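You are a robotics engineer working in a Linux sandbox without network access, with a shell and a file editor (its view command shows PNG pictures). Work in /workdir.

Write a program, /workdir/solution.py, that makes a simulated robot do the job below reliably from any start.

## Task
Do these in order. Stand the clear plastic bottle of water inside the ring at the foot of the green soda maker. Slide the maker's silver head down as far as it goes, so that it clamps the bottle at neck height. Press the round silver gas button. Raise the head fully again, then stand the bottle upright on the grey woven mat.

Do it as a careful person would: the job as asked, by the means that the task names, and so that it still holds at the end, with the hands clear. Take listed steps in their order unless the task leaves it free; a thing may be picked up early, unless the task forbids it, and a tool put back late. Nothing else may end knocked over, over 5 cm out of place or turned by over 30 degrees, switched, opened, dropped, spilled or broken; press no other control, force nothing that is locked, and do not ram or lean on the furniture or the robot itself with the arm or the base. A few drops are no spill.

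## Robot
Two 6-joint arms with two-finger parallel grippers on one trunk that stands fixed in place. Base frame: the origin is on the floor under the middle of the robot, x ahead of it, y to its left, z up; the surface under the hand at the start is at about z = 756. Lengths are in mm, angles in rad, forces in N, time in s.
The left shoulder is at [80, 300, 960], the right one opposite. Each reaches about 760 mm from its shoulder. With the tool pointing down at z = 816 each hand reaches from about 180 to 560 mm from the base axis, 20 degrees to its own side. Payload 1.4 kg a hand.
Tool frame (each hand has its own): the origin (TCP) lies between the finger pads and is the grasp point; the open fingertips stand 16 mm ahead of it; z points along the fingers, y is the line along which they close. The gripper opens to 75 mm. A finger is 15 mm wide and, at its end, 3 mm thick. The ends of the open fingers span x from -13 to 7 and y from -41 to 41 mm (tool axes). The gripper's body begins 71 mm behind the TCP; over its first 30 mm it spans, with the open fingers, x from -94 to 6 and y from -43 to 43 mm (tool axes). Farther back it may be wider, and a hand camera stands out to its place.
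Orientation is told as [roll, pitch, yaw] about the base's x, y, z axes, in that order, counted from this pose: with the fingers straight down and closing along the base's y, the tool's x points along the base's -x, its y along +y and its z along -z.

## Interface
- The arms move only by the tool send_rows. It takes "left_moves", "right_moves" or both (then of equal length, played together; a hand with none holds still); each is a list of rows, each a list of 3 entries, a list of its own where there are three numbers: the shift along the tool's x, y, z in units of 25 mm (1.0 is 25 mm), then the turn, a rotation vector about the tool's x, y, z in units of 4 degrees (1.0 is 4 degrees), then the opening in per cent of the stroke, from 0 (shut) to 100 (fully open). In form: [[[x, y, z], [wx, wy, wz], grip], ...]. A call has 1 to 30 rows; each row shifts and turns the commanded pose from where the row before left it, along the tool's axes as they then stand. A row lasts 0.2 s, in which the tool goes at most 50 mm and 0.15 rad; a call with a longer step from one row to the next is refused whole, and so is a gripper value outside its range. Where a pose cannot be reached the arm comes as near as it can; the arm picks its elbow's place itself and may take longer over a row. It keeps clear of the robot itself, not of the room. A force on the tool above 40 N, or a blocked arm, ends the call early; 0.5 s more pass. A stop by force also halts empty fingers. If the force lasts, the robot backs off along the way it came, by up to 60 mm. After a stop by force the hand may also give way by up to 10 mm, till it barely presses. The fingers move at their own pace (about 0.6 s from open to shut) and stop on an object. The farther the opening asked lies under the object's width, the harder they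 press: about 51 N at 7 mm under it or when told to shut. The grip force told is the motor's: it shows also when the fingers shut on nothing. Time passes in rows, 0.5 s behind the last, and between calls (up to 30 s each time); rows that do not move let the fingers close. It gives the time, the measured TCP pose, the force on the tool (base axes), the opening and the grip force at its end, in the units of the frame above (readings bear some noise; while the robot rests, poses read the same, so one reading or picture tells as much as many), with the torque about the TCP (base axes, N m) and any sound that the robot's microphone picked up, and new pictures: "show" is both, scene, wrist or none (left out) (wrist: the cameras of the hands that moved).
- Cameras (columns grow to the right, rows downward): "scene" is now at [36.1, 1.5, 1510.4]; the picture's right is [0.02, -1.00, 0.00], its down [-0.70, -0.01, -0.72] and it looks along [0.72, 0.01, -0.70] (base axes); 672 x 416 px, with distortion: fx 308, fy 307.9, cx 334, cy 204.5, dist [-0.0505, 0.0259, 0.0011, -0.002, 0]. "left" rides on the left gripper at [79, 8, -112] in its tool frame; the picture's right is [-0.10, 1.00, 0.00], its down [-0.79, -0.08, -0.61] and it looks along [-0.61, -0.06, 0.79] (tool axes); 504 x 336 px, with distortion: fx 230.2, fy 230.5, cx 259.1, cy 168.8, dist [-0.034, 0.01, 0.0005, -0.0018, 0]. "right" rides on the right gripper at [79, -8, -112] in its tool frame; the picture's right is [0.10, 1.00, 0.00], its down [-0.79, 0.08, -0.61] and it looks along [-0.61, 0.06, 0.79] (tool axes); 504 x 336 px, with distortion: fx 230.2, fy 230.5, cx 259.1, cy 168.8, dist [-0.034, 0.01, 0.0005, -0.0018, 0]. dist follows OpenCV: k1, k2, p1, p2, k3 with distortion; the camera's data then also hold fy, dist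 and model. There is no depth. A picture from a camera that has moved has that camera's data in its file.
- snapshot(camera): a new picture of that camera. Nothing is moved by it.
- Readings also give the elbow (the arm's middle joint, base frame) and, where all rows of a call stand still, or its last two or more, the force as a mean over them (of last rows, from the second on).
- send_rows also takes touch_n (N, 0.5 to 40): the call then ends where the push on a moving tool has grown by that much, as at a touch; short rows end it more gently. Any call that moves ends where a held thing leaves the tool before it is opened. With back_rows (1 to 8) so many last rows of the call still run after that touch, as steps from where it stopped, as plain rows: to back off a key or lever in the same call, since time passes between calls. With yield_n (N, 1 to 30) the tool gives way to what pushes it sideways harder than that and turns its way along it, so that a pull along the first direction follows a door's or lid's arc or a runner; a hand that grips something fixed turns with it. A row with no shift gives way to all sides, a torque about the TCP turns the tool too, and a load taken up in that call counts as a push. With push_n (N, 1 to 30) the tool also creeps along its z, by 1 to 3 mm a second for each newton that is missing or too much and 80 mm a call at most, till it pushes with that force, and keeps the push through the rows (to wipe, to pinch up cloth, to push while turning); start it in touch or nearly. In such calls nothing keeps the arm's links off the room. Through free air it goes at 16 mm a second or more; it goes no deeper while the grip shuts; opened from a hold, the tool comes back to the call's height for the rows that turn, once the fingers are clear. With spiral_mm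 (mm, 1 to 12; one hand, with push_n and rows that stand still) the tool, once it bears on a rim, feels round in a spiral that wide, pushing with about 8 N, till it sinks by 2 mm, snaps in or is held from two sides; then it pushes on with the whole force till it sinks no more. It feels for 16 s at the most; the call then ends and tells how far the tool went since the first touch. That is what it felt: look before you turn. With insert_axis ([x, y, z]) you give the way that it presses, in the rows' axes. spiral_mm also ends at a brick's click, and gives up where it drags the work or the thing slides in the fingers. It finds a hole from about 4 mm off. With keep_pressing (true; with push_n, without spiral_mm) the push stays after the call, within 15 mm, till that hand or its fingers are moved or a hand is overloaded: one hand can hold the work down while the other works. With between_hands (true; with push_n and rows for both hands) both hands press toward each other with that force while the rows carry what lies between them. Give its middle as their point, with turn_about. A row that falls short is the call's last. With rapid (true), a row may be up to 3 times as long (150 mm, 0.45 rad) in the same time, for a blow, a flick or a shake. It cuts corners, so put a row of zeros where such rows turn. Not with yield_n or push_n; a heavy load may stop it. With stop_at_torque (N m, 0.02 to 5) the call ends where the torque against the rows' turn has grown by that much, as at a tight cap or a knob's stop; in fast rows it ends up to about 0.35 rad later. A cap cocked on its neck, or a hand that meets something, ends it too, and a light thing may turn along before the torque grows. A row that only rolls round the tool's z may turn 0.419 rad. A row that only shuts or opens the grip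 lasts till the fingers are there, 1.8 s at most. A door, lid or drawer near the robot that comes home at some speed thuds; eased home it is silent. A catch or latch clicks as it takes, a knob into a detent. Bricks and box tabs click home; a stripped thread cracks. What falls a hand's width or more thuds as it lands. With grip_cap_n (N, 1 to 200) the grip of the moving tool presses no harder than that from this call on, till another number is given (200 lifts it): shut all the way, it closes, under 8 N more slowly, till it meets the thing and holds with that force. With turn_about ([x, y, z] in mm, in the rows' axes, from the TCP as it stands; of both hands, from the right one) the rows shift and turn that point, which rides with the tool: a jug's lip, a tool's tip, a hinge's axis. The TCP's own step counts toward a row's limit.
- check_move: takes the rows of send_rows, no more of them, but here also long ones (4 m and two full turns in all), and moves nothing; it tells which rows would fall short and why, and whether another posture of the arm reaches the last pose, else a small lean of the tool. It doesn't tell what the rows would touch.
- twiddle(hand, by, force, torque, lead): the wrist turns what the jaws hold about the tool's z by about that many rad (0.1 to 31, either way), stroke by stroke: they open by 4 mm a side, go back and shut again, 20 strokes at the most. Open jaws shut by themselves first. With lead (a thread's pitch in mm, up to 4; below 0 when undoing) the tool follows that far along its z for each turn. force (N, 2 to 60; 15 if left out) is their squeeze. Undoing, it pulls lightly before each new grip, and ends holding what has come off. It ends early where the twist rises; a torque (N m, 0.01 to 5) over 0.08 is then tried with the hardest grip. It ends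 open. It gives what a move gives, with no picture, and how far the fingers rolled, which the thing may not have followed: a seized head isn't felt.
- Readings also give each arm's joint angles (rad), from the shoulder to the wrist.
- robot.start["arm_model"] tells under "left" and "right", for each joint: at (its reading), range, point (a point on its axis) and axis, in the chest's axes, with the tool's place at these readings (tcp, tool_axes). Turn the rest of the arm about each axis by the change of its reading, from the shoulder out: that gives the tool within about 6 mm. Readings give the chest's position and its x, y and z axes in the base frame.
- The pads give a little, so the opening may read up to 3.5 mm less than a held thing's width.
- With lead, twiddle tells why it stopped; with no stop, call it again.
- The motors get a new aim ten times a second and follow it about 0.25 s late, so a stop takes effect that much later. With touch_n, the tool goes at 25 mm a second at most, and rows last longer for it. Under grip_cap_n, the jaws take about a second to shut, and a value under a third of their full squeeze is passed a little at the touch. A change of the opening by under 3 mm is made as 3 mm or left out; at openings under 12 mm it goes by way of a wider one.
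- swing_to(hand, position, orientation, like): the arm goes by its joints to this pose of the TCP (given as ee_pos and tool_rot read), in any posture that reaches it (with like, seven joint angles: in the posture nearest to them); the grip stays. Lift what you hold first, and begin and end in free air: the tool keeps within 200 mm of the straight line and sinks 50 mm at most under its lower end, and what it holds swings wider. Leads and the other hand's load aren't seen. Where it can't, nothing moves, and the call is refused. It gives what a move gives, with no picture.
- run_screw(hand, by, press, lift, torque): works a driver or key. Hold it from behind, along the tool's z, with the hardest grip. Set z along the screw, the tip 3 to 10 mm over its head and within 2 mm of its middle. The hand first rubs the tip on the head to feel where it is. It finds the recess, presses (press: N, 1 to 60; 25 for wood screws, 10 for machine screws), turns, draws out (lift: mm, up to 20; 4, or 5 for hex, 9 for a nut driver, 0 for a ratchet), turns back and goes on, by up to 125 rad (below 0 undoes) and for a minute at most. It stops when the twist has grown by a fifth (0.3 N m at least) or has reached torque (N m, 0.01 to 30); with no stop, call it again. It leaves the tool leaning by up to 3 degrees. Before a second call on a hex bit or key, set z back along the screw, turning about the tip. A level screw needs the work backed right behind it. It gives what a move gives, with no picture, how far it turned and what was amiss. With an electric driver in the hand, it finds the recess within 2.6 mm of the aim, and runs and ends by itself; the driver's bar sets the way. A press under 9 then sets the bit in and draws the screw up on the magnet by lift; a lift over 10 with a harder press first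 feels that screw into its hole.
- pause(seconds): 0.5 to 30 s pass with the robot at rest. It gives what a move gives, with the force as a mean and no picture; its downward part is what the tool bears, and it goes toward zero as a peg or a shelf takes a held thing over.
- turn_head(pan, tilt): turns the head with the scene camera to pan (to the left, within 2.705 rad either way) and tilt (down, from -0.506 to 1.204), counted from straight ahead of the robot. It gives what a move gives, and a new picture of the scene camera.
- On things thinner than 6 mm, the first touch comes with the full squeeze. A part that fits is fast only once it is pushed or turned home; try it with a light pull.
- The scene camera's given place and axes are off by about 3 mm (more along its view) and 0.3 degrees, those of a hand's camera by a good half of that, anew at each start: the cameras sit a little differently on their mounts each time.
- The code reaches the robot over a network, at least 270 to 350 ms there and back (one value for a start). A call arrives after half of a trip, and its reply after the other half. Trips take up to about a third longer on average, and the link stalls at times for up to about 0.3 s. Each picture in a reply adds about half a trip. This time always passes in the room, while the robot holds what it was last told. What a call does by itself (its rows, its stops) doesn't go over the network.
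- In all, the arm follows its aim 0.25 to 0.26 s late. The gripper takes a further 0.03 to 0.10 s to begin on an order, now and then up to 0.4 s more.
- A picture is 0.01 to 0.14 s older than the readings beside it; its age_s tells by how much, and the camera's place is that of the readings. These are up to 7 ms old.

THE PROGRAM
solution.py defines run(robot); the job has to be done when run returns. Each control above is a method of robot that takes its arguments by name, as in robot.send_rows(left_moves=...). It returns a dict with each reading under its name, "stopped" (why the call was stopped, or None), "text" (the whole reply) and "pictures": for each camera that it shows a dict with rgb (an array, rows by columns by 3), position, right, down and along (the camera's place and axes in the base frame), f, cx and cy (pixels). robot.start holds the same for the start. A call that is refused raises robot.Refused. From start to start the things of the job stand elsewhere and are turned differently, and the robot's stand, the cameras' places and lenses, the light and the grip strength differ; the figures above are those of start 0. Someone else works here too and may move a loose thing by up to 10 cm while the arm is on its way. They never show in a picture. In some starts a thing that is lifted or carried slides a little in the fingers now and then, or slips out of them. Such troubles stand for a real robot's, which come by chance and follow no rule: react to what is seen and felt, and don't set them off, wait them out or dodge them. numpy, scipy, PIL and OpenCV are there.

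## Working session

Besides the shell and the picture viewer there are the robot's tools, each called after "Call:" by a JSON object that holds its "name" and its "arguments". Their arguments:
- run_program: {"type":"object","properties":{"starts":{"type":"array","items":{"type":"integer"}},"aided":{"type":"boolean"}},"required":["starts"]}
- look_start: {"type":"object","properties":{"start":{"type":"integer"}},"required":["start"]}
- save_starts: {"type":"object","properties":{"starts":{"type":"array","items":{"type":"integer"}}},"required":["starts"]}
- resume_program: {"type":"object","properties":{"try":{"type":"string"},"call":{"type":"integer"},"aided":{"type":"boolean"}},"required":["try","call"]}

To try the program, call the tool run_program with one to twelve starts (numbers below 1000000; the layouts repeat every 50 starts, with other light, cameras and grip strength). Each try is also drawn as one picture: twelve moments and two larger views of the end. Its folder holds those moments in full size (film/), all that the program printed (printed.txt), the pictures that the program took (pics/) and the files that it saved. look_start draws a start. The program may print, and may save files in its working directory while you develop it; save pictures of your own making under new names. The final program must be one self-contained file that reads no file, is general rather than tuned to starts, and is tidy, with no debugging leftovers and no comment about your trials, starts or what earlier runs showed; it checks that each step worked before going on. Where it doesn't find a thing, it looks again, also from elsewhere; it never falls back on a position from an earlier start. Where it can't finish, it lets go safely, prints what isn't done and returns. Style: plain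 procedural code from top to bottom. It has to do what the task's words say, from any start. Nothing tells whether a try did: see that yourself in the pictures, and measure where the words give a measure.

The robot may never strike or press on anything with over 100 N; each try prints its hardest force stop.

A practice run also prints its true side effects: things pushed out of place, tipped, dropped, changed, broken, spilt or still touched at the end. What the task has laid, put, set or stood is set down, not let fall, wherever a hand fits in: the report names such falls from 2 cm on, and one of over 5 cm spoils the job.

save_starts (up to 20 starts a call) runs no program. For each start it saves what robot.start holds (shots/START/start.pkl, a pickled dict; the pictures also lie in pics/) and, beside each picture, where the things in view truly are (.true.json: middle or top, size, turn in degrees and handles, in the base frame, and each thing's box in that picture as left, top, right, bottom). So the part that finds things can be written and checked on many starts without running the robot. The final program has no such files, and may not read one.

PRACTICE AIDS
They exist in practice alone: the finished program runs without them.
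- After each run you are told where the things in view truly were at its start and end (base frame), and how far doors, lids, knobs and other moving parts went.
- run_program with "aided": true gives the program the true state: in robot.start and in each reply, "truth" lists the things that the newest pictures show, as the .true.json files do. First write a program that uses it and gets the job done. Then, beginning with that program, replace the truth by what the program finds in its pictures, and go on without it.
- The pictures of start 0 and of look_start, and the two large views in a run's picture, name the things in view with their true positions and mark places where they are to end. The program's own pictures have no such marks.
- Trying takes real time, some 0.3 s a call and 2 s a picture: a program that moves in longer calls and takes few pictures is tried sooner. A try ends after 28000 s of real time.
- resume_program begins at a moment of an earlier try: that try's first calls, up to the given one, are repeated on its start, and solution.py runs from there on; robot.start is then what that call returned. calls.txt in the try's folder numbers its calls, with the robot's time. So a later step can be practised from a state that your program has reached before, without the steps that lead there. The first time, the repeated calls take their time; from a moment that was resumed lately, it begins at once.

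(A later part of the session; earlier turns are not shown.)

```bash
cd /workdir/dev; python rl.py 44 167 sight,plan,trouble,bottle,tilted,taken,hold,step,maker,ring,seated 30 250 | cut -c1-220; echo; python rl.py 44 36 sight,plan,trouble,bottle,tilted,taken,hold,step 30 80 | cut -c1-220; python rl.py 44 1 sight,plan,trouble,bottle,tilted,taken,hold,step 100 180 | cut -c1-220
```

```text
31 65s hold L [ 338.  199. 1003.] slid=[-1.7  0.4  2.3] turned=[0.1 1.4 0. ] score=0.38 |TRUE b-s [ -76. -118.] tilt 1 z 790.0
33 67s ring L [ 339.  198. 1002.] maker=[411.4 317.9]/45.8/0 score=0.40 seen=[331.2 197.6 789. ] axis=ax[ 0.8 -0.5] held=([337.  198.9 789. ] ax[ 1.3 -0.7]) bscore=0.58 |TRUE b-s [ -75. -119.] tilt 1 z 788.0
37 74s ring L [ 346.  198. 1002.] maker=[411.3 318.5]/45.6/0 score=0.40 seen=[337.2 197.4 789. ] axis=ax[ 1.4 -0.1] held=([337.5 196.6 789. ] ax[ 1.4 -0.4]) bscore=0.59 |TRUE b-s [ -68. -119.] tilt 2 z 788.0
41 83s trouble text=emulated slip
48 98s step name=stand the bottle in the ring
49 99s maker maker=[410.8 318.7]/45.2/0 score=0.54 drop=0.93 |TRUE [412.0, 313.0, 777.0] 45.0 0.8
50 101s tilted foot=[394.  326.6 780.5] axis=ax[ 4.8 -2.7] score=0.45 upright=0.24
50 101s plan L [ 333.  577. 1294.] cost=11.69 rest=[]
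53 108s sight L [ 269.  318. 1124.] sh [-3.  0. -7.] tn [ 0.5  1.4 -0.6] score=0.44 bscore=0 ok=True
53 108s plan L [ 269.  318. 1124.] cost=10.44 rest=[]
56 114s tilted foot=[394.6 327.1 780.5] axis=ax[ 4.7 -2.8] score=0.45 upright=0.27
58 118s sight L [309. 359. 987.] sh [ 0.  3. -7.] tn [-1.5 -0.1 -1.4] score=0.29 bscore=0 ok=True
59 118s tilted foot=[394.6 327.  780.5] axis=ax[ 4.6 -2.8] score=0.45 upright=0.28
61 121s sight L [387. 332. 981.] sh [ -1.   8. -13.] tn [ 0.   1.5 -3. ] score=0.31 bscore=0.49 ok=True
63 126s taken L [408. 315. 991.] |TRUE b-s [-6.  3.] tilt 5 z 776.0
66 132s hold L [ 373.  334. 1006.] slid=[-2.5  0.8 -2.8] turned=[ 0.4 -0.7  0. ] score=0.39 |TRUE b-s [-26.  11.] tilt 4 z 790.0
71 140s ring L [ 389.  324. 1005.] maker=[411.2 317.7]/45.6/0 score=0.46 seen=[403.  322.1 794.2] axis=ax[-3.  -0.9] held=([402.  318.8 794.2] ax[-2.6  1.1]) bscore=0.47 |TRUE b-s [-11.   4.] tilt 3 z 789.0
73 143s ring L [ 389.  321. 1005.] maker=[411.4 317.6]/45.8/0 score=0.47 seen=[402.9 319.6 793.7] axis=ax[-3.5 -1.3] held=([403.7 319.4 793.7] ax[-2.8  1. ]) bscore=0.46 |TRUE b-s [-11.   1.] tilt 3 z 788.0
76 147s ring L [ 392.  321. 1003.] maker=[411.5 317.6]/45.8/0 score=0.47 seen=[405.2 318.2 792.2] axis=ax[-2.8 -0.6] held=([405.1 319.4 792.2] ax[-2.5  1.1]) bscore=0.43 |TRUE b-s [-8.  1.] tilt 3 z 787.0
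78 150s ring L [ 392.  323. 1004.] maker=[411.4 317.6]/45.8/0 score=0.47 seen=[407.4 319.2 793.6] axis=ax[-3.6 -0.9] held=([406.8 319.9 793.6] ax[-2.9  1.1]) bscore=0.45 |TRUE b-s [-7.  1.] tilt 4 z 788.0
81 155s ring L [391. 323. 991.] maker=[411.3 317.5]/46.0/0 score=0.46 seen=[394.9 316.2 778.6] axis=ax[-3.4 -2.1] held=([406.1 320.5 782.2] ax[-3.   0.6]) bscore=0.45 |TRUE b-s [-10.   3.] tilt 3 z 776.0
84 161s ring L [ 396.  324. 1004.] maker=[411.5 317.6]/45.7/0 score=0.47 seen=[408.4 318.3 792.5] axis=ax[-3.4 -0.4] held=([409.7 320.7 792.5] ax[-2.4  1. ]) bscore=0.45 |TRUE b-s [-5.  2.] tilt 3 z 788.0
87 165s ring L [ 399.  328. 1005.] maker=[411.5 317.6]/45.7/0 score=0.47 seen=[411.4 322.4 794.3] axis=ax[-3.8 -1.1] held=([411.9 321.9 794.3] ax[-2.8  1. ]) bscore=0.45 |TRUE b-s [-2.  6.] tilt 3 z 789.0
92 174s ring L [ 397.  325. 1005.] maker=[411.6 317.5]/45.8/0 score=0.47 seen=[410.9 322.2 793.9] axis=ax[-3.7 -1.1] held=([410.9 320.6 793.9] ax[-2.9  0.9]) bscore=0.45 |TRUE b-s [-3.  5.] tilt 3 z 789.0
94 176s ring L [ 398.  323. 1004.] maker=[411.5 317.6]/45.7/0 score=0.47 seen=[409.8 318.9 793.3] axis=ax[-3.3 -0.4] held=([409.5 319.5 793.3] ax[-2.5  1.1]) bscore=0.45 |TRUE b-s [-3.  3.] tilt 3 z 788.0
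97 182s ring L [398. 324. 990.] maker=[411.2 317.6]/45.7/0 score=0.47 seen=[394.6 316.6 778. ] axis=ax[-0.6 -1.8] held=([408.8 321.1 781.3] ax[-2.   0.7]) bscore=0.45 |TRUE b-s [-6.  3.] tilt 1 z 777.0
99 185s ring L [ 398.  326. 1004.] maker=[411.4 317.7]/45.6/0 score=0.47 seen=[406.  321.2 793.3] axis=ax[-2.9 -1.6] held=([410.5 322.2 793.3] ax[-2.7  0.8]) bscore=0.45 |TRUE b-s [-5.  4.] tilt 2 z 789.0
104 194s ring L [ 403.  326. 1005.] maker=[411.6 317.7]/45.6/0 score=0.46 seen=[410.5 323.  794.5] axis=ax[-3.5 -1.6] held=([411.3 321.6 794.5] ax[-2.7  0.9]) bscore=0.46 |TRUE b-s [0. 6.] tilt 2 z 790.0
106 197s ring L [ 404.  324. 1006.] maker=[411.5 317.9]/45.6/0 score=0.45 seen=[413.  320.7 794.7] axis=ax[-3.8 -1.5] held=([412.  320.8 794.7] ax[-2.9  0.9]) bscore=0.46 |TRUE b-s [1. 4.] tilt 2 z 790.0
111 205s ring L [ 402.  325. 1006.] maker=[411.3 317.9]/45.5/0 score=0.46 seen=[411.9 320.7 794.7] axis=ax[-4.  -1.4] held=([411.6 321.2 794.7] ax[-2.9  1. ]) bscore=0.45 |TRUE b-s [0. 4.] tilt 2 z 790.0
114 210s ring L [401. 324. 990.] maker=[411.3 317.8]/45.6/0 score=0.47 seen=[394.3 316.5 777.8] axis=ax[-0.  -1.6] held=([405.7 320.9 781.2] ax[-1.7  0.8]) bscore=0.46 |TRUE b-s [-4.  3.] tilt 0 z 778.0
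119 220s maker maker=[411.2 317.9]/45.7/0 score=0.53 drop=0.84 |TRUE [412.0, 313.0, 777.0] 45.0 0.6
120 220s seated foot=[407.1 322.2 776.5] axis=ax[ 0.2 -0.5] score=0.47 maker=[411.2 317.9]/45.7/0 |TRUE b-s [-3.  3.] tilt 1 z 777.0
121 220s sight L [299. 360. 994.] sh [ 1.  5. -8.] tn [-1.3 -0.3 -2. ] score=0.30 bscore=0 ok=True
121 220s step name=slide the head down
121 220s step name=press the gas button
121 220s step name=raise the head
121 220s step name=stand the bottle on the mat
127 234s maker maker=[411.1 317.7]/45.7/0 score=0.56 drop=0.11 |TRUE [412.0, 313.0, 777.0] 45.0 0.6
128 236s bottle foot=[407.5 321.5 776.5] score=0.45 |TRUE b-s [-3.  3.] tilt 1 z 777.0
128 236s plan L [ 328.  581. 1296.] cost=8.10 rest=[]
130 240s bottle foot=[407.5 321.4 776.5] score=0.44 |TRUE b-s [-3.  3.] tilt 1 z 777.0
132 244s sight L [298. 349. 986.] sh [ 0.  5. -7.] tn [-0.6  0.1 -2.2] score=0.32 bscore=0 ok=True
133 244s bottle foot=[407.3 321.3 776.5] score=0.45 |TRUE b-s [-3.  3.] tilt 1 z 777.0
135 248s sight L [381. 329. 974.] sh [ -0.   7. -13.] tn [ 0.4  2.1 -2.9] score=0.29 bscore=0.47 ok=True
137 252s taken L [404. 321. 986.] |TRUE b-s [-3.  3.] tilt 1 z 777.0
140 257s hold L [ 377.  329. 1005.] slid=[-0.1  0.5  2.9] turned=[-0.   1.4  0. ] score=0.39 |TRUE b-s [-18.   5.] tilt 7 z 790.0
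143 262s trouble text=emulated slip
150 276s step name=stand the bottle on the mat
154 285s maker maker=[410.9 318.1]/45.7/0 score=0.56 drop=0.48 |TRUE [412.0, 312.0, 777.0] 45.0 0.6
155 287s bottle foot=[462.6 391.3 776.5] score=0.19 |TRUE b-s [-163.  155.] tilt 90 z 757.0
155 287s plan L [ 326.  582. 1288.] cost=8.18 rest=[]
158 294s sight L [ 277.  313. 1125.] sh [-3. -0. -9.] tn [ 1.2  1.4 -0.3] score=0.43 bscore=0 ok=True
158 294s plan L [ 277.  313. 1125.] cost=6.81 rest=[]
161 299s bottle foot=None score=0.29 |TRUE b-s [-163.  155.] tilt 90 z 757.0
163 303s sight L [355. 424. 989.] sh [-0.  3. -6.] tn [-0.7  1.9 -0.4] score=0.40 bscore=0 ok=True
164 303s bottle foot=None score=0.28 |TRUE b-s [-163.  155.] tilt 90 z 757.0
166 308s sight L [438. 409. 983.] sh [  2.   7. -11.] tn [-0.2  3.1  0. ] score=0.17 bscore=0.11 ok=False
168 310s sight L [438. 410. 982.] sh [  1.   8. -12.] tn [-0.   2.5 -2.2] score=0.17 bscore=0.10 ok=False
170 312s sight L [440. 409. 984.] sh [  3.   8. -10.] tn [ 0.   2.5 -2.2] score=0.17 bscore=0.10 ok=False
170 312s trouble text=the hand's camera can't confirm where the hand is
174 322s step name=stand the bottle on the mat
178 330s maker maker=[411.2 321.6]/43.9/0 score=0.56 drop=0.44 |TRUE [411.0, 316.0, 777.0] 43.0 0.6
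179 332s bottle foot=[468.  394.4 776.5] score=0.30 |TRUE b-s [-162.  151.] tilt 90 z 757.0
179 332s plan L [ 327.  576. 1305.] cost=11.95 rest=[]
182 340s sight L [ 281.  321. 1121.] sh [-3. -2. -7.] tn [0.  1.2 0.3] score=0.43 bscore=0 ok=True
182 340s plan L [ 281.  321. 1121.] cost=11.98 rest=[]
185 346s bottle foot=None score=0.14 |TRUE b-s [-195.  177.] tilt 90 z 757.0
187 350s sight L [370. 323. 986.] sh [-12.   1.  -7.] tn [3.  1.4 0.6] score=0.17 bscore=0 ok=False
189 352s sight L [366. 350. 977.] sh [-16.  28. -15.] tn [ 2.6 -1.1  5.6] score=0.26 bscore=0 ok=False
191 355s sight L [366. 350. 980.] sh [-16.  28. -13.] tn [ 2.5 -1.2  5.9] score=0.26 bscore=0 ok=False
191 355s trouble text=the hand's camera can't confirm where the hand is
195 367s step name=stand the bottle on the mat
199 375s maker maker=[448.9 281.5]/61.9/0 score=0.24 drop=-0.21 |TRUE [450.0, 275.0, 777.0] 61.0 0.7
200 378s bottle foot=None score=0.16 |TRUE b-s [-201.  192.] tilt 90 z 757.0
201 382s bottle foot=None score=0.17 |TRUE b-s [-201.  192.] tilt 90 z 757.0
202 386s bottle foot=None score=0.20 |TRUE b-s [-201.  192.] tilt 90 z 757.0
203 391s bottle foot=None score=0.32 |TRUE b-s [-201.  192.] tilt 90 z 757.0
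204 394s bottle foot=[556.3 564.1 756.5] score=0.18 |TRUE b-s [-201.  192.] tilt 90 z 757.0
205 398s plan L [ 329.  577. 1302.] cost=8.59 rest=[]
208 405s sight L [ 323.  249. 1117.] sh [ 1.  6. -5.] tn [ 2.1  1.9 -1.6] score=0.41 bscore=0 ok=True
208 405s plan L [ 323.  249. 1117.] cost=7.09 rest=[]
211 412s bottle foot=None score=0.27 |TRUE b-s [-201.  192.] tilt 90 z 757.0
213 416s sight L [486. 574. 966.] sh [ 4.  6. -7.] tn [-0.8  1.2 -0.1] score=0.16 bscore=0.06 ok=False
215 419s sight L [486. 574. 966.] sh [ 4.  7. -6.] tn [-0.5  1.3 -0.2] score=0.16 bscore=0.06 ok=False
217 421s sight L [491. 574. 963.] sh [ 9.  6. -8.] tn [-1.1  0.8 -0.9] score=0.17 bscore=0.07 ok=False
217 421s trouble text=the hand's camera can't confirm where the hand is
221 429s step name=stand the bottle on the mat
225 437s maker maker=[449.1 282.1]/61.5/0 score=0.52 drop=-0.20 |TRUE [450.0, 275.0, 777.0] 61.0 0.7
226 439s bottle foot=[554.3 554.9 756.5] score=0.34 |TRUE b-s [-201.  192.] tilt 90 z 757.0
227 441s plan L [ 328.  577. 1303.] cost=15.34 rest=[]
230 448s sight L [ 317.  262. 1110.] sh [ -7.  17. -10.] tn [ 2.9  1.1 -5.1] score=0.42 bscore=0 ok=True
232 451s sight L [ 335.  240. 1121.] sh [ 2. 12. -6.] tn [ 2.2  0.9 -2.1] score=0.43 bscore=0 ok=True
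232 451s plan L [ 335.  240. 1121.] cost=12.03 rest=[]
235 458s bottle foot=None score=0.27 |TRUE b-s [-201.  192.] tilt 90 z 757.0
237 462s sight L [488. 572. 964.] sh [ 5. -1. -9.] tn [-1.1  0.9 -0.7] score=0.17 bscore=0.06 ok=False
239 464s sight L [486. 572. 961.] sh [  2.  -1. -12.] tn [-1.9  0.4 -0.1] score=0.18 bscore=0.07 ok=False
241 466s sight L [488. 572. 966.] sh [ 5. -1. -7.] tn [-1.1  0.8 -0.9] score=0.18 bscore=0.04 ok=False
241 466s trouble text=the hand's camera can't confirm where the hand is

30 57s hold R [ 426. -234. 1003.] slid=[ 1.2 -0.2  5.8] turned=[ 0.8 -1.4  0. ] score=0.27 |TRUE b-s [-88. -99.] tilt 4 z 791.0
38 70s trouble text=emulated slip
45 82s step name=stand the bottle in the ring
47 86s bottle foot=[ 486.3 -161.8  776.5] score=0.19 |TRUE b-s [-44. -42.] tilt 11 z 775.0
47 86s plan R [ 323. -586. 1307.] cost=1.00 rest=[]
50 93s sight R [ 428. -218. 1126.] sh [-4. -9.  7.] tn [-3.2 -5.5  1.7] score=0.43 bscore=0 ok=True
50 93s plan R [ 428. -218. 1126.] cost=0.20 rest=[]
53 99s bottle foot=None score=0.21 |TRUE b-s [-44. -42.] tilt 11 z 775.0
55 103s sight R [ 400. -235.  985.] sh [-9. -2.  6.] tn [-3.5 -5.1 -0.4] score=0.34 bscore=0 ok=True
56 103s bottle foot=None score=0.22 |TRUE b-s [-44. -42.] tilt 11 z 775.0
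58 107s sight R [ 478. -180.  981.] sh [ 0. -4.  0.] tn [-2.5 -5.8 -0.4] score=0.17 bscore=0.19 ok=False
60 110s sight R [ 476. -183.  978.] sh [-2. -7. -3.] tn [-2.2 -6.8  0.2] score=0.18 bscore=0.18 ok=False
62 112s sight R [ 477. -182.  980.] sh [-0. -6. -1.] tn [-2.8 -5.7 -0.1] score=0.19 bscore=0.19 ok=False
62 112s trouble text=the hand's camera can't confirm where the hand is
66 121s step name=stand the bottle in the ring
68 125s bottle foot=[ 483.9 -161.4  776.5] score=0.21 |TRUE b-s [-44. -42.] tilt 11 z 775.0
68 125s plan R [ 327. -576. 1301.] cost=4.08 rest=[]
71 132s sight R [ 424. -223. 1133.] sh [-3. -5.  9.] tn [-2.1 -4.5  0.3] score=0.45 bscore=0 ok=True
71 132s plan R [ 424. -223. 1133.] cost=2.82 rest=[]
74 138s bottle foot=None score=0.24 |TRUE b-s [-44. -42.] tilt 11 z 775.0
76 143s sight R [ 363. -163.  976.] sh [-10.  -6.   0.] tn [-2.9 -2.7  0.7] score=0.20 bscore=0 ok=False
78 145s sight R [ 380. -138.  987.] sh [ 7. 19. 11.] tn [-2.3 -3.8  5.2] score=0.23 bscore=0 ok=False
80 148s sight R [ 358. -154.  969.] sh [-15.   3.  -7.] tn [-1.  -3.4 -1.6] score=0.21 bscore=0 ok=False
80 148s trouble text=the hand's camera can't confirm where the hand is
110 189s sight R [ 432. -199.  995.] sh [ 15.   4. -21.] tn [-0.8  2.3 -0.8] score=0.34 bscore=0 ok=True
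110 189s step name=slide the head down
110 189s step name=press the gas button
110 189s step name=raise the head
110 189s step name=stand the bottle on the mat
117 206s bottle foot=[ 514.8 -117.4  776.5] score=0.50 |TRUE b-s [-2. -4.] tilt 0 z 777.0
117 206s plan L [ 328.  576. 1303.] cost=2.85 rest=[]
120 212s sight L [ 432.  -25. 1126.] sh [ 7. -2.  2.] tn [-0.8 -1.2  1.5] score=0.46 bscore=0 ok=True
120 212s plan L [ 432.  -25. 1126.] cost=1.99 rest=[]
123 218s bottle foot=[ 515.  -117.4  776.5] score=0.51 |TRUE b-s [-2. -4.] tilt 0 z 777.0
125 222s sight L [500.  -4. 991.] sh [ 3. -2.  6.] tn [ 0.6 -0.2  0.8] score=0.41 bscore=0 ok=True
126 222s bottle foot=[ 514.8 -117.2  776.5] score=0.51 |TRUE b-s [-2. -4.] tilt 0 z 777.0
128 226s sight L [514. -91. 981.] sh [ 6. -2.  3.] tn [ 0.3 -0.9 -0.8] score=0.29 bscore=0.47 ok=True
131 232s taken L [ 515. -114.  986.] |TRUE b-s [-2. -4.] tilt 0 z 777.0
134 237s hold L [ 513.  -94. 1003.] slid=[ 0.5  0.2 -1.1] turned=[0.2 0.3 0. ] score=0.37 |TRUE b-s [-8.  5.] tilt 5 z 789.0
138 244s trouble text=emulated slip
145 257s step name=stand the bottle on the mat
149 264s bottle foot=[533.5 -77.2 776.5] score=0.50 |TRUE b-s [13. 37.] tilt 0 z 782.0
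149 264s plan L [ 335.  577. 1306.] cost=2.35 rest=[]
152 271s sight L [ 417.  -15. 1124.] sh [0. 4. 1.] tn [ 0.8 -1.5  0.7] score=0.45 bscore=0 ok=True
152 271s plan L [ 417.  -15. 1124.] cost=2.56 rest=[]
155 277s bottle foot=[533.4 -77.1 776.5] score=0.54 |TRUE b-s [13. 37.] tilt 0 z 782.0
157 280s sight L [525.  31. 993.] sh [ 4. -2.  4.] tn [-0.5 -0.5  0.5] score=0.43 bscore=0 ok=True
158 280s bottle foot=[533.1 -77.1 776.5] score=0.53 |TRUE b-s [13. 37.] tilt 0 z 782.0
160 284s sight L [535. -51. 979.] sh [10.  1. -6.] tn [-2.4 -1.4 -2.1] score=0.31 bscore=0.45 ok=True
162 287s sight L [529. -54. 985.] sh [ 9.  1. -5.] tn [-2.1 -1.7 -1.7] score=0.30 bscore=0.42 ok=True
165 292s taken L [535. -74. 989.] |TRUE b-s [13. 37.] tilt 0 z 782.0
168 297s hold L [ 530.  -54. 1007.] slid=[ 0.   3.9 -3.3] turned=[-2.2 -0.5  0. ] score=0.33 |TRUE b-s [ 6. 48.] tilt 5 z 795.0
172 306s hold L [518.  65. 985.] slid=[-0.2  3.5 -3.2] turned=[-0.9 -0.4  0. ] score=0.28 |TRUE b-s [ -5. 176.] tilt 1 z 778.0
174 311s hold L [496. 230. 981.] slid=[-0.4  1.6 -0.3] turned=[-0.6 -0.5  0. ] score=0.26 |TRUE b-s [-25. 347.] tilt 1 z 774.0
```

View /workdir/runs/044_start167/film.png

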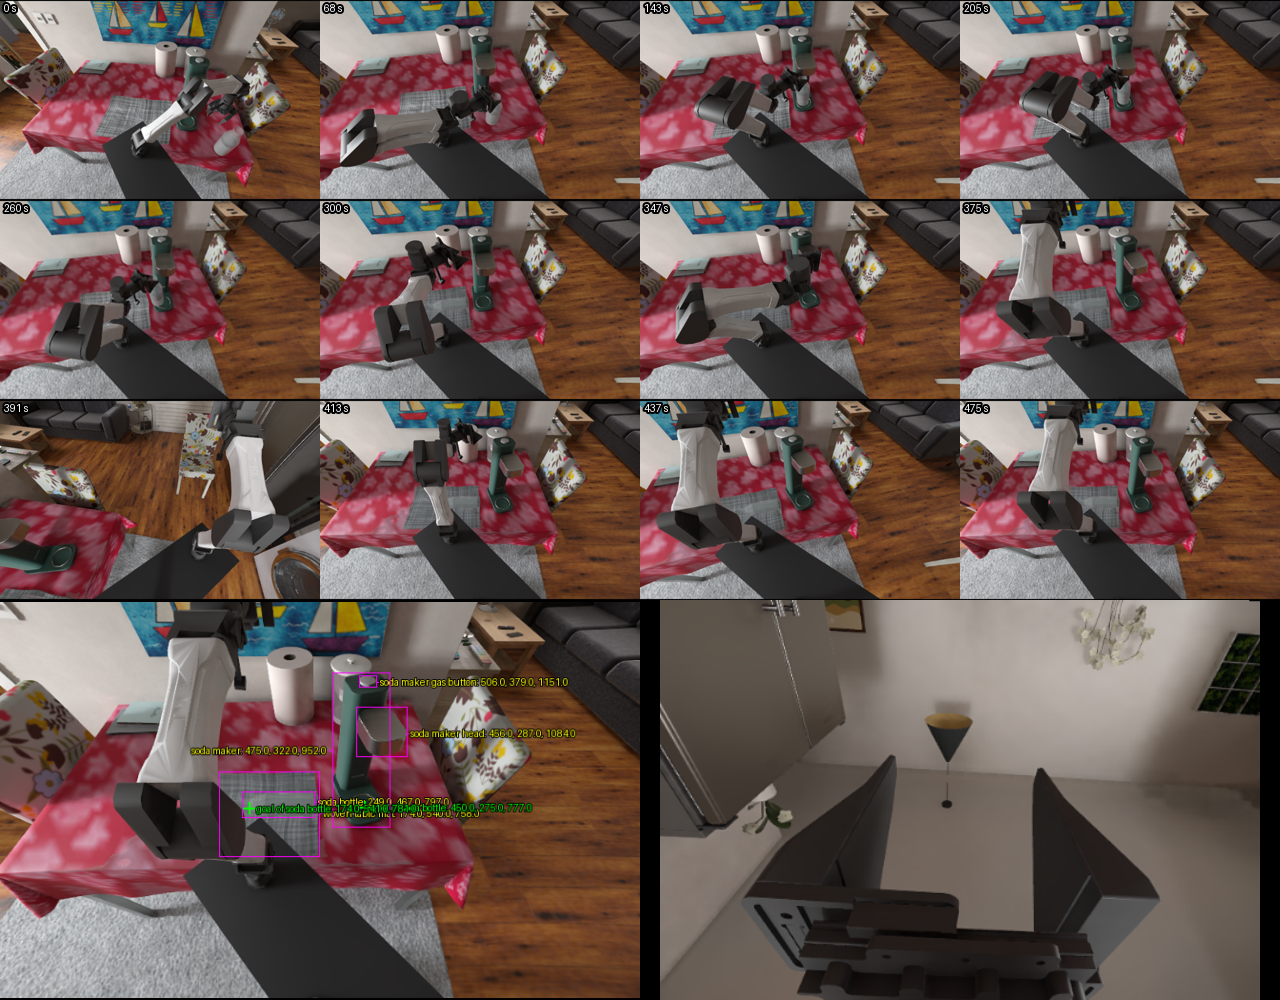

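```bash
cd /workdir; ls; wc -l src/*.py; cat src/a_head.py
```

```text
build.py
dev
pics
runs
shots
solution.py
src
src_v1
src_v10
src_v11
src_v12
src_v13
src_v2
src_v3
src_v4
src_v5
src_v6
src_v7
src_v8
src_v9
start0
v
   64 src/a_head.py
  276 src/b_see.py
  276 src/c_arm.py
  679 src/d_job.py
   43 src/z_dbg.py
   35 src/z_drop.py
   34 src/z_probe.py
 1407 total
"""Fizz a bottle of water in the soda maker, then stand it on the mat.

The head camera finds the maker, the bottle and the mat by fitting outlines to picture edges.
The same fit in a hand's camera tells where that hand truly is, as its readings are off.
Lengths are in mm, angles in rad, forces in N.
"""
import contextlib
import functools
import itertools
import warnings

import cv2
import numpy as np
from scipy.ndimage import gaussian_filter
from scipy.spatial.transform import Rotation

UP = np.array([0.0, 0.0, 1.0])
DEG = np.pi / 180
RNG = np.random.default_rng(0)
TABLE = 756.5

# The maker in its own frame: origin in the middle of the ring, x toward the column.
# Each part is a rounded block: middle x, half length, half width, corner radius, bottom, top.
FOOT = (53, 115, 65, 42, -20, 0)
COLUMN = (118, 44.5, 50, 28.5, 0, 370)
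HEAD = (12.5, 60, 44.5, 30, 286, 329.5)
BUTTON = (118, 19.5, 19.5, 19.4, 370, 377)
HEAD_TRAVEL = 58
RING_HEIGHT = 8
SEAT = TABLE - FOOT[4]

# The bottle's wall from the bottom up: height, radius.
BOTTLE = ((5, 39), (150, 39.5), (199, 22), (225, 21.7))
NECK = 211
BOTTLE_WEIGHT = 6.2

# Handling it: the neck sits near the fingertips and leans back, so that the hand passes under the head.
GRIP_AHEAD = 3
LEAN = 6.5 * DEG
HOVER = 14
FOOT_BERTH = 104
BUTTON_BERTH = 38
TIP_BELOW_TCP = 10

# The arm's six driven joints: their range, kept short of singular poses, their stiffness in N mm per rad,
# and how far friction leaves them behind. Under a load the hand sags by FLEX mm per N more than the motors read.
# No push is harder than HARDEST. The robot takes a hand for blocked that ends a call well over TETHER from its command.
LOWEST = np.array([-2.58, -1.53, 0.45, -1.53, -1.4, -2.06])
HIGHEST = np.array([2.58, 2.05, 3.05, 1.53, 1.4, 2.06])
STIFFNESS = np.array([80e3, 80e3, 80e3, 11e3, 11e3, 11e3])
FRICTION = np.array([3, 9, 9, 6, 4, 2]) / 1000
FLEX = 0.4
HARDEST = 36
TETHER = 80

# The arm's links, its parking posture, and the room that the hand keeps from the trunk and above the maker's head.
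SHOULDER_OUT, UPPER_ARM, FOREARM, ELBOW_BEND, WRIST = 20, 264, 252.3, 0.24, 73.9
WRIST_TO_TCP = np.array([43.6, 0, 166.6])
FINGERS_DOWN = np.diag([-1.0, 1.0, -1.0])
FOLDED = [-0.35, 1.6, 0.3, 0, 0]
HAND_CAMERA = np.array([79, 0, -125])
TRUNK_CORNER = np.array([200, 460, 935])
SAFE_HEIGHT = 1115
```

```bash
cd /workdir; cat src/b_see.py
```

```text
# ---------------------------------------------------------------- pictures

def turn_by(vector):
    return Rotation.from_rotvec(vector).as_matrix()


def heading(azimuth):
    return np.array([np.cos(azimuth), np.sin(azimuth), 0.0])


def project(picture, points):
    d = points - picture["position"]
    depth = np.maximum(d @ picture["along"], 1e-3)
    x = np.clip(d @ picture["right"] / depth, -2, 2)
    y = np.clip(d @ picture["down"] / depth, -2, 2)
    k1, k2, p1, p2, k3 = picture["dist"]
    r = x * x + y * y
    s = 1 + r * (k1 + r * (k2 + r * k3))
    u = picture["cx"] + picture["f"] * (x * s + 2 * p1 * x * y + p2 * (r + 2 * x * x))
    v = picture["cy"] + picture["fy"] * (y * s + 2 * p2 * x * y + p1 * (r + 2 * y * y))
    return np.stack([u, v], -1).astype(np.float32)


def values_at(picture, image, points):
    """The image's values at a two-dimensional array of points, zero outside the picture."""
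    return cv2.remap(image.astype(np.float32), project(picture, points), None, cv2.INTER_LINEAR)


def level_grid(z, step):
    """Points that cover the robot's reach at one height."""
    x, y = np.meshgrid(np.arange(100, 900, step), np.arange(-700, 800, step))
    return np.dstack([x, y, np.full(x.shape, z)]).astype(float)


def colours(picture):
    return gaussian_filter(picture["rgb"].astype(np.float32), (0.7, 0.7, 0)).transpose(2, 0, 1)


def saturation(picture):
    rgb = colours(picture)
    return (rgb.max(0) - rgb.min(0)) / (rgb.max(0) + 10)


def edge_field(picture, blur=0.8, glints=1):
    """Edge directions as doubled-angle vectors, near length one however faint the edge is.
    Highlights narrower than glints pixels are left out."""
    red, green, blue = picture["rgb"].astype(np.float32).transpose(2, 0, 1)
    grey = cv2.morphologyEx(gaussian_filter((red + green + blue) / 3, 0.4), cv2.MORPH_OPEN, np.ones((1, glints)))
    field = 0
    for layers in ([grey], [red - green, (red + green) / 2 - blue]):
        slopes = [gaussian_filter(a, blur, (0, 1)) + 1j * gaussian_filter(a, blur, (1, 0)) for a in layers]
        energy = sum(np.abs(s) ** 2 for s in slopes).astype(np.float32)
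        contrast = cv2.dilate(energy, np.ones((3, 3))) + 3 * np.median(energy) + 1e-6
        field = field + sum(s * s for s in slopes) / contrast
    return np.dstack([field.real, field.imag]).astype(np.float32) / 2


def fit_outline(picture, field, outline, pivot, spread, samples=4000, kept=120):
    """Shift an outline (rows of point and tangent) and turn it about the pivot till it lies on edges.
    spread holds the likely size of the shift and turn. Returns shift, rotation and score."""
    pixels = project(picture, outline[:, :3])
    outline = outline[((pixels > 0) & (pixels < field.shape[1::-1])).all(1)]
    if len(outline) < 20:
        return np.zeros(3), np.eye(3), 0.0
    along = project(picture, outline[:, :3] + outline[:, 3:]) - project(picture, outline[:, :3])
    doubled = 2 * np.arctan2(along[:, 0], -along[:, 1])
    normals = np.c_[np.cos(doubled), np.sin(doubled)].ravel() / len(outline)

    def scores(tries):
        moves = tries * spread
        points = (outline[:, :3] - pivot) @ turn_by(-moves[:, 3:]) + pivot + moves[:, None, :3]
        return values_at(picture, field, points).reshape(len(tries), -1) @ normals - 0.003 * (tries ** 2).sum(1)

    tries = RNG.normal(size=(samples, 6)) * np.greater(spread, 0)
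    score = np.concatenate([scores(part) for part in np.array_split(tries, samples // 2000 + 1)])
    best = np.argsort(-score)[:kept]
    tries, score = tries[best], score[best]
    for generation in range(60):
        apart = tries[RNG.integers(kept, size=kept)] - tries[RNG.integers(kept, size=kept)]
        if generation < 30:
            step = 0.1 * (RNG.normal(size=tries.shape) * np.greater(spread, 0) + apart)
        else:
            step = tries[np.argsort(-score)[RNG.integers(kept // 10, size=kept)]] - tries + 0.6 * apart
        fresh = tries + step * RNG.random((kept, 1)) ** 0.5
        fresh_score = scores(fresh)
        better = fresh_score > score
        tries[better], score[better] = fresh[better], fresh_score[better]
    found = tries[score.argmax()] * spread
    return found[:3], turn_by(found[3:]), score.max()


# ---------------------------------------------------------------- outlines

def placed(outline, origin, rotation):
    return np.c_[outline[:, :3] @ rotation.T + origin, outline[:, 3:] @ rotation.T]


def block_rim(block, step):
    """Evenly spaced points round a block, with their tangents."""
    middle, length, width, radius = block[:4]
    a = np.linspace(0, 2 * np.pi, 81) + 0.01
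    x = middle + np.sign(np.cos(a)) * (length - radius) + radius * np.cos(a)
    y = np.sign(np.sin(a)) * (width - radius) + radius * np.sin(a)
    way = np.r_[0, np.cumsum(np.hypot(np.diff(x), np.diff(y)))]
    at = np.arange(0, way[-1], step)
    rim, ahead = (np.c_[np.interp(s, way, x), np.interp(s, way, y)] for s in (at, at + 1))
    return rim, ahead - rim


def inside_block(block, points):
    middle, length, width, radius, bottom, top = block
    corner = np.abs(points[..., :2] - [middle, 0]) - [length - radius, width - radius]
    within = np.linalg.norm(np.maximum(corner, 0), axis=-1) < radius - 1
    return within & (points[..., 2] > bottom + 1) & (points[..., 2] < top - 1)


def maker_outline(eye, maker, parts=(FOOT, COLUMN, HEAD, BUTTON), step=7):
    """The edges of these parts of the maker that can be seen from the eye."""
    rotation = turn_by(UP * maker["yaw"])
    eye = (eye - maker["seat"]) @ rotation
    blocks = {block: block for block in (FOOT, COLUMN, BUTTON)}
    blocks[HEAD] = HEAD[:4] + (HEAD[4] - maker["drop"], HEAD[5] - maker["drop"])
    rows = []
    for part in parts:
        middle, bottom, top = blocks[part][0], *blocks[part][4:]
        rim, tangents = block_rim(part, step)
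        for z in (top,) if part in (COLUMN, BUTTON) else (top, bottom):
            rows += [[*point, z, *tangent, 0] for point, tangent in zip(rim, tangents)]
        rim = block_rim(part, 1)[0]
        bearing = np.angle((rim - eye[:2]) @ [1, 1j] / complex(middle - eye[0], -eye[1]))
        for side in (rim[bearing.argmin()], rim[bearing.argmax()]):
            rows += [[*side, z, 0, 0, 1] for z in np.arange(bottom + step / 2, top, step)]
    rows = np.array(rows)
    to_eye = eye - rows[:, :3]
    to_eye /= np.linalg.norm(to_eye, axis=1, keepdims=True)
    rays = rows[:, None, :3] + to_eye[:, None] * np.geomspace(3, 450, 60)[:, None]
    hidden = np.any([inside_block(block, rays).any(1) for block in blocks.values()], 0)
    return placed(rows[~hidden], maker["seat"], rotation)


def bottle_outline(eye, foot, axis=UP, up_to=225, step=4):
    """The bottle's outline as seen from the eye, as far as a height on it."""
    rotation = turn_by(np.cross(UP, axis))
    eye = (eye - foot) @ rotation
    facing, distance = np.arctan2(eye[1], eye[0]), np.hypot(eye[0], eye[1])
    rows = []
    for (z0, r0), (z1, r1) in zip(BOTTLE, BOTTLE[1:]):
        slope = (r1 - r0) / (z1 - z0)
        grazing = (r0 + slope * (eye[2] - z0)) / distance
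        for side in (-1, 1) if abs(grazing) < 1 else ():
            out = heading(facing + side * np.arccos(grazing))
            rows += [[*(out * (r0 + slope * (z - z0)) + UP * z), *(out * slope + UP)]
                     for z in np.arange(z0 + step / 2, z1, step)]
    for (z, radius), span in ((BOTTLE[0], 1.5), (BOTTLE[-1], np.pi)):
        rows += [[*(heading(a) * radius + UP * z), *heading(a + np.pi / 2)]
                 for a in facing + np.linspace(-span, span, int(2.5 * span * radius / step))]
    rows = np.array(rows)
    return placed(rows[rows[:, 2] <= up_to], foot, rotation)


# ---------------------------------------------------------------- finding things with the head camera

def fit_maker(picture, field, maker, reach, parts=(FOOT, COLUMN, HEAD, BUTTON)):
    """The maker's place within about reach of a guess, and the fit's score."""
    outline = maker_outline(picture["position"], maker, parts)
    shift, rotation, score = fit_outline(picture, field, outline, maker["seat"], [reach, reach, 0, 0, 0, reach / 100])
    return dict(maker, seat=maker["seat"] + shift, yaw=maker["yaw"] + np.arctan2(rotation[1, 0], rotation[0, 0])), score


def find_maker(picture, drop, near=None):
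    """Start from the near end of each large green patch. None if no patch fits.
    Close to a place where the maker is expected, a weaker fit will do."""
    red, green, blue = colours(picture)
    grid = level_grid(TABLE + 10, 4)
    mask = values_at(picture, (green - np.maximum(red, 0.9 * blue)) / (green + red + 20), grid) > 0.04
    mask = cv2.morphologyEx(mask.astype(np.uint8), cv2.MORPH_OPEN, np.ones((3, 3)))
    count, labels, stats, _ = cv2.connectedComponentsWithStats(mask)
    field, fits = edge_field(picture), []
    for label in [k for k in range(1, count) if stats[k, cv2.CC_STAT_AREA] > 400]:
        away = grid[labels == label] - picture["position"]
        distance = np.hypot(away[:, 0], away[:, 1])
        front = away[distance < distance.min() + 25].mean(0)
        bearing = np.arctan2(front[1], front[0])
        seat = np.r_[(picture["position"] + front + 50 * heading(bearing))[:2], SEAT]
        for yaw in bearing + np.array([-25, 0, 25]) * DEG:
            fits.append(fit_maker(picture, field, dict(seat=seat, yaw=yaw, drop=drop), 15))
    if not fits:
        return None
    maker, score = fit_maker(picture, field, max(fits, key=lambda fit: fit[1])[0], 4)
    print("maker score", score)  #DBG
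    expected = near is not None and np.linalg.norm(maker["seat"] - near) < 130
    return maker if score > (0.3 if expected else 0.36) else None


def head_drop(picture, maker):
    """How far the maker's head stands below its highest place."""
    field, fits = edge_field(picture), []
    maker = fit_maker(picture, field, maker, 2, (FOOT, COLUMN, BUTTON))[0]
    for drop in np.linspace(0, HEAD_TRAVEL, 4):
        outline = maker_outline(picture["position"], dict(maker, drop=drop), (HEAD,), 3)
        shift, _, score = fit_outline(picture, field, outline, maker["seat"], [0, 0, 10, 0, 0, 0], 500, 30)
        fits.append((score, drop - shift[2]))
    return max(fits)[1]


def fit_bottle(picture, field, foot, reach, lean=0.0, axis=UP, up_to=225):
    """The bottle's foot and axis near a guess, and the fit's score. The foot's height is taken as known."""
    outline = bottle_outline(picture["position"], foot, axis, up_to)
    shift, rotation, score = fit_outline(picture, field, outline, foot, [reach, reach, 0, lean, lean, 0], 3000, 60)
    return foot + shift, rotation @ axis, score


def on_table(picture, grid):
    """Which points of a level grid lie within the red tablecloth."""
    red, green, blue = colours(picture)
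    cloth = values_at(picture, (red > 1.4 * green + 10) & (blue > 0.9 * green), grid) > 0.5
    cloth = cv2.morphologyEx(cloth.astype(np.uint8), cv2.MORPH_OPEN, np.ones((5, 5)))
    if cloth.any():
        cloth = cv2.fillConvexPoly(cloth, cv2.convexHull(cv2.findNonZero(cloth)), 1)
    return cloth > 0


def weave(picture, blur):
    """How much fine texture the picture shows."""
    grey = picture["rgb"].astype(np.float32).mean(2)
    return gaussian_filter(np.abs(gaussian_filter(grey, 0.7) - gaussian_filter(grey, 2)) / (grey + 20), blur)


def veil(picture, feet):
    """How far colour and weave are washed out within a bottle's shape at each of these places."""
    vivid = np.minimum(np.maximum(saturation(picture) / 0.45, weave(picture, 1.3) / 0.03), 1)
    away = (feet - picture["position"]) * [1, 1, 0]
    away /= np.linalg.norm(away, axis=2, keepdims=True)
    across = np.cross(UP, away)
    inside = [feet + UP * z + across * w for z in (0, 50, 100, 150) for w in (-25, 0, 25)]
    outside = [feet + UP * z + across * w for z in (0, 50, 100, 150) for w in (-54, 54)] + [feet - away * 58] * 3
    inside, outside = (np.mean([values_at(picture, vivid, points) for points in side], 0) for side in (inside, outside))
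    return outside - inside


def find_bottle(picture, near=None):
    """Where the bottle stands on the table: a washed-out shape with its outline. None if nowhere.
    Against the weave the outline is faint, which will do near a place where the bottle is expected."""
    grid = level_grid(TABLE, 6)
    in_view = np.ones(picture["rgb"].shape[:2])
    likely = on_table(picture, grid) & (values_at(picture, in_view, grid + UP * NECK) > 0.5)
    if near is not None:
        likely &= np.linalg.norm((grid - near)[..., :2], axis=2) < 160
    washed = veil(picture, grid) * likely
    peaks = (washed == cv2.dilate(washed, np.ones((9, 9)))) & (washed > 0.1)
    field, fits = edge_field(picture), []
    for guess in grid[peaks][np.argsort(-washed[peaks])[:8]]:
        foot, _, score = fit_bottle(picture, field, guess, 12)
        fits.append((score + 0.4 * veil(picture, foot[None, None]).item(), score, foot))
    print("bottle scores", [(round(float(f[0]), 2), round(float(f[1]), 2)) for f in sorted(fits, key=lambda f: -f[0])[:3]])  #DBG
    merit, score, foot = max(fits, key=lambda fit: fit[0], default=(0, 0, None))
    return foot if score > 0.33 or (near is not None and merit > 0.33) else None


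def woven(picture):
    """Where the picture shows grey weave."""
    return (saturation(picture) < 0.25) & (weave(picture, 2.5) > 0.012)


def find_mat(picture):
    """Points on the woven patch within the tablecloth, and how far each lies from its edge. None if there is none."""
    grid = level_grid(TABLE + 3, 4)
    mask = (values_at(picture, woven(picture), grid) > 0.5) & on_table(picture, grid)
    mask = cv2.morphologyEx(mask.astype(np.uint8), cv2.MORPH_CLOSE, np.ones((3, 3)))
    depth = 4 * cv2.distanceTransform(np.pad(mask, 1), cv2.DIST_L2, 5)[1:-1, 1:-1]
    if depth.max() < 65:
        return None
    labels = cv2.connectedComponents((depth > 55).astype(np.uint8))[1]
    inner = labels == labels.flat[depth.argmax()]
    return grid[inner], depth[inner]
```

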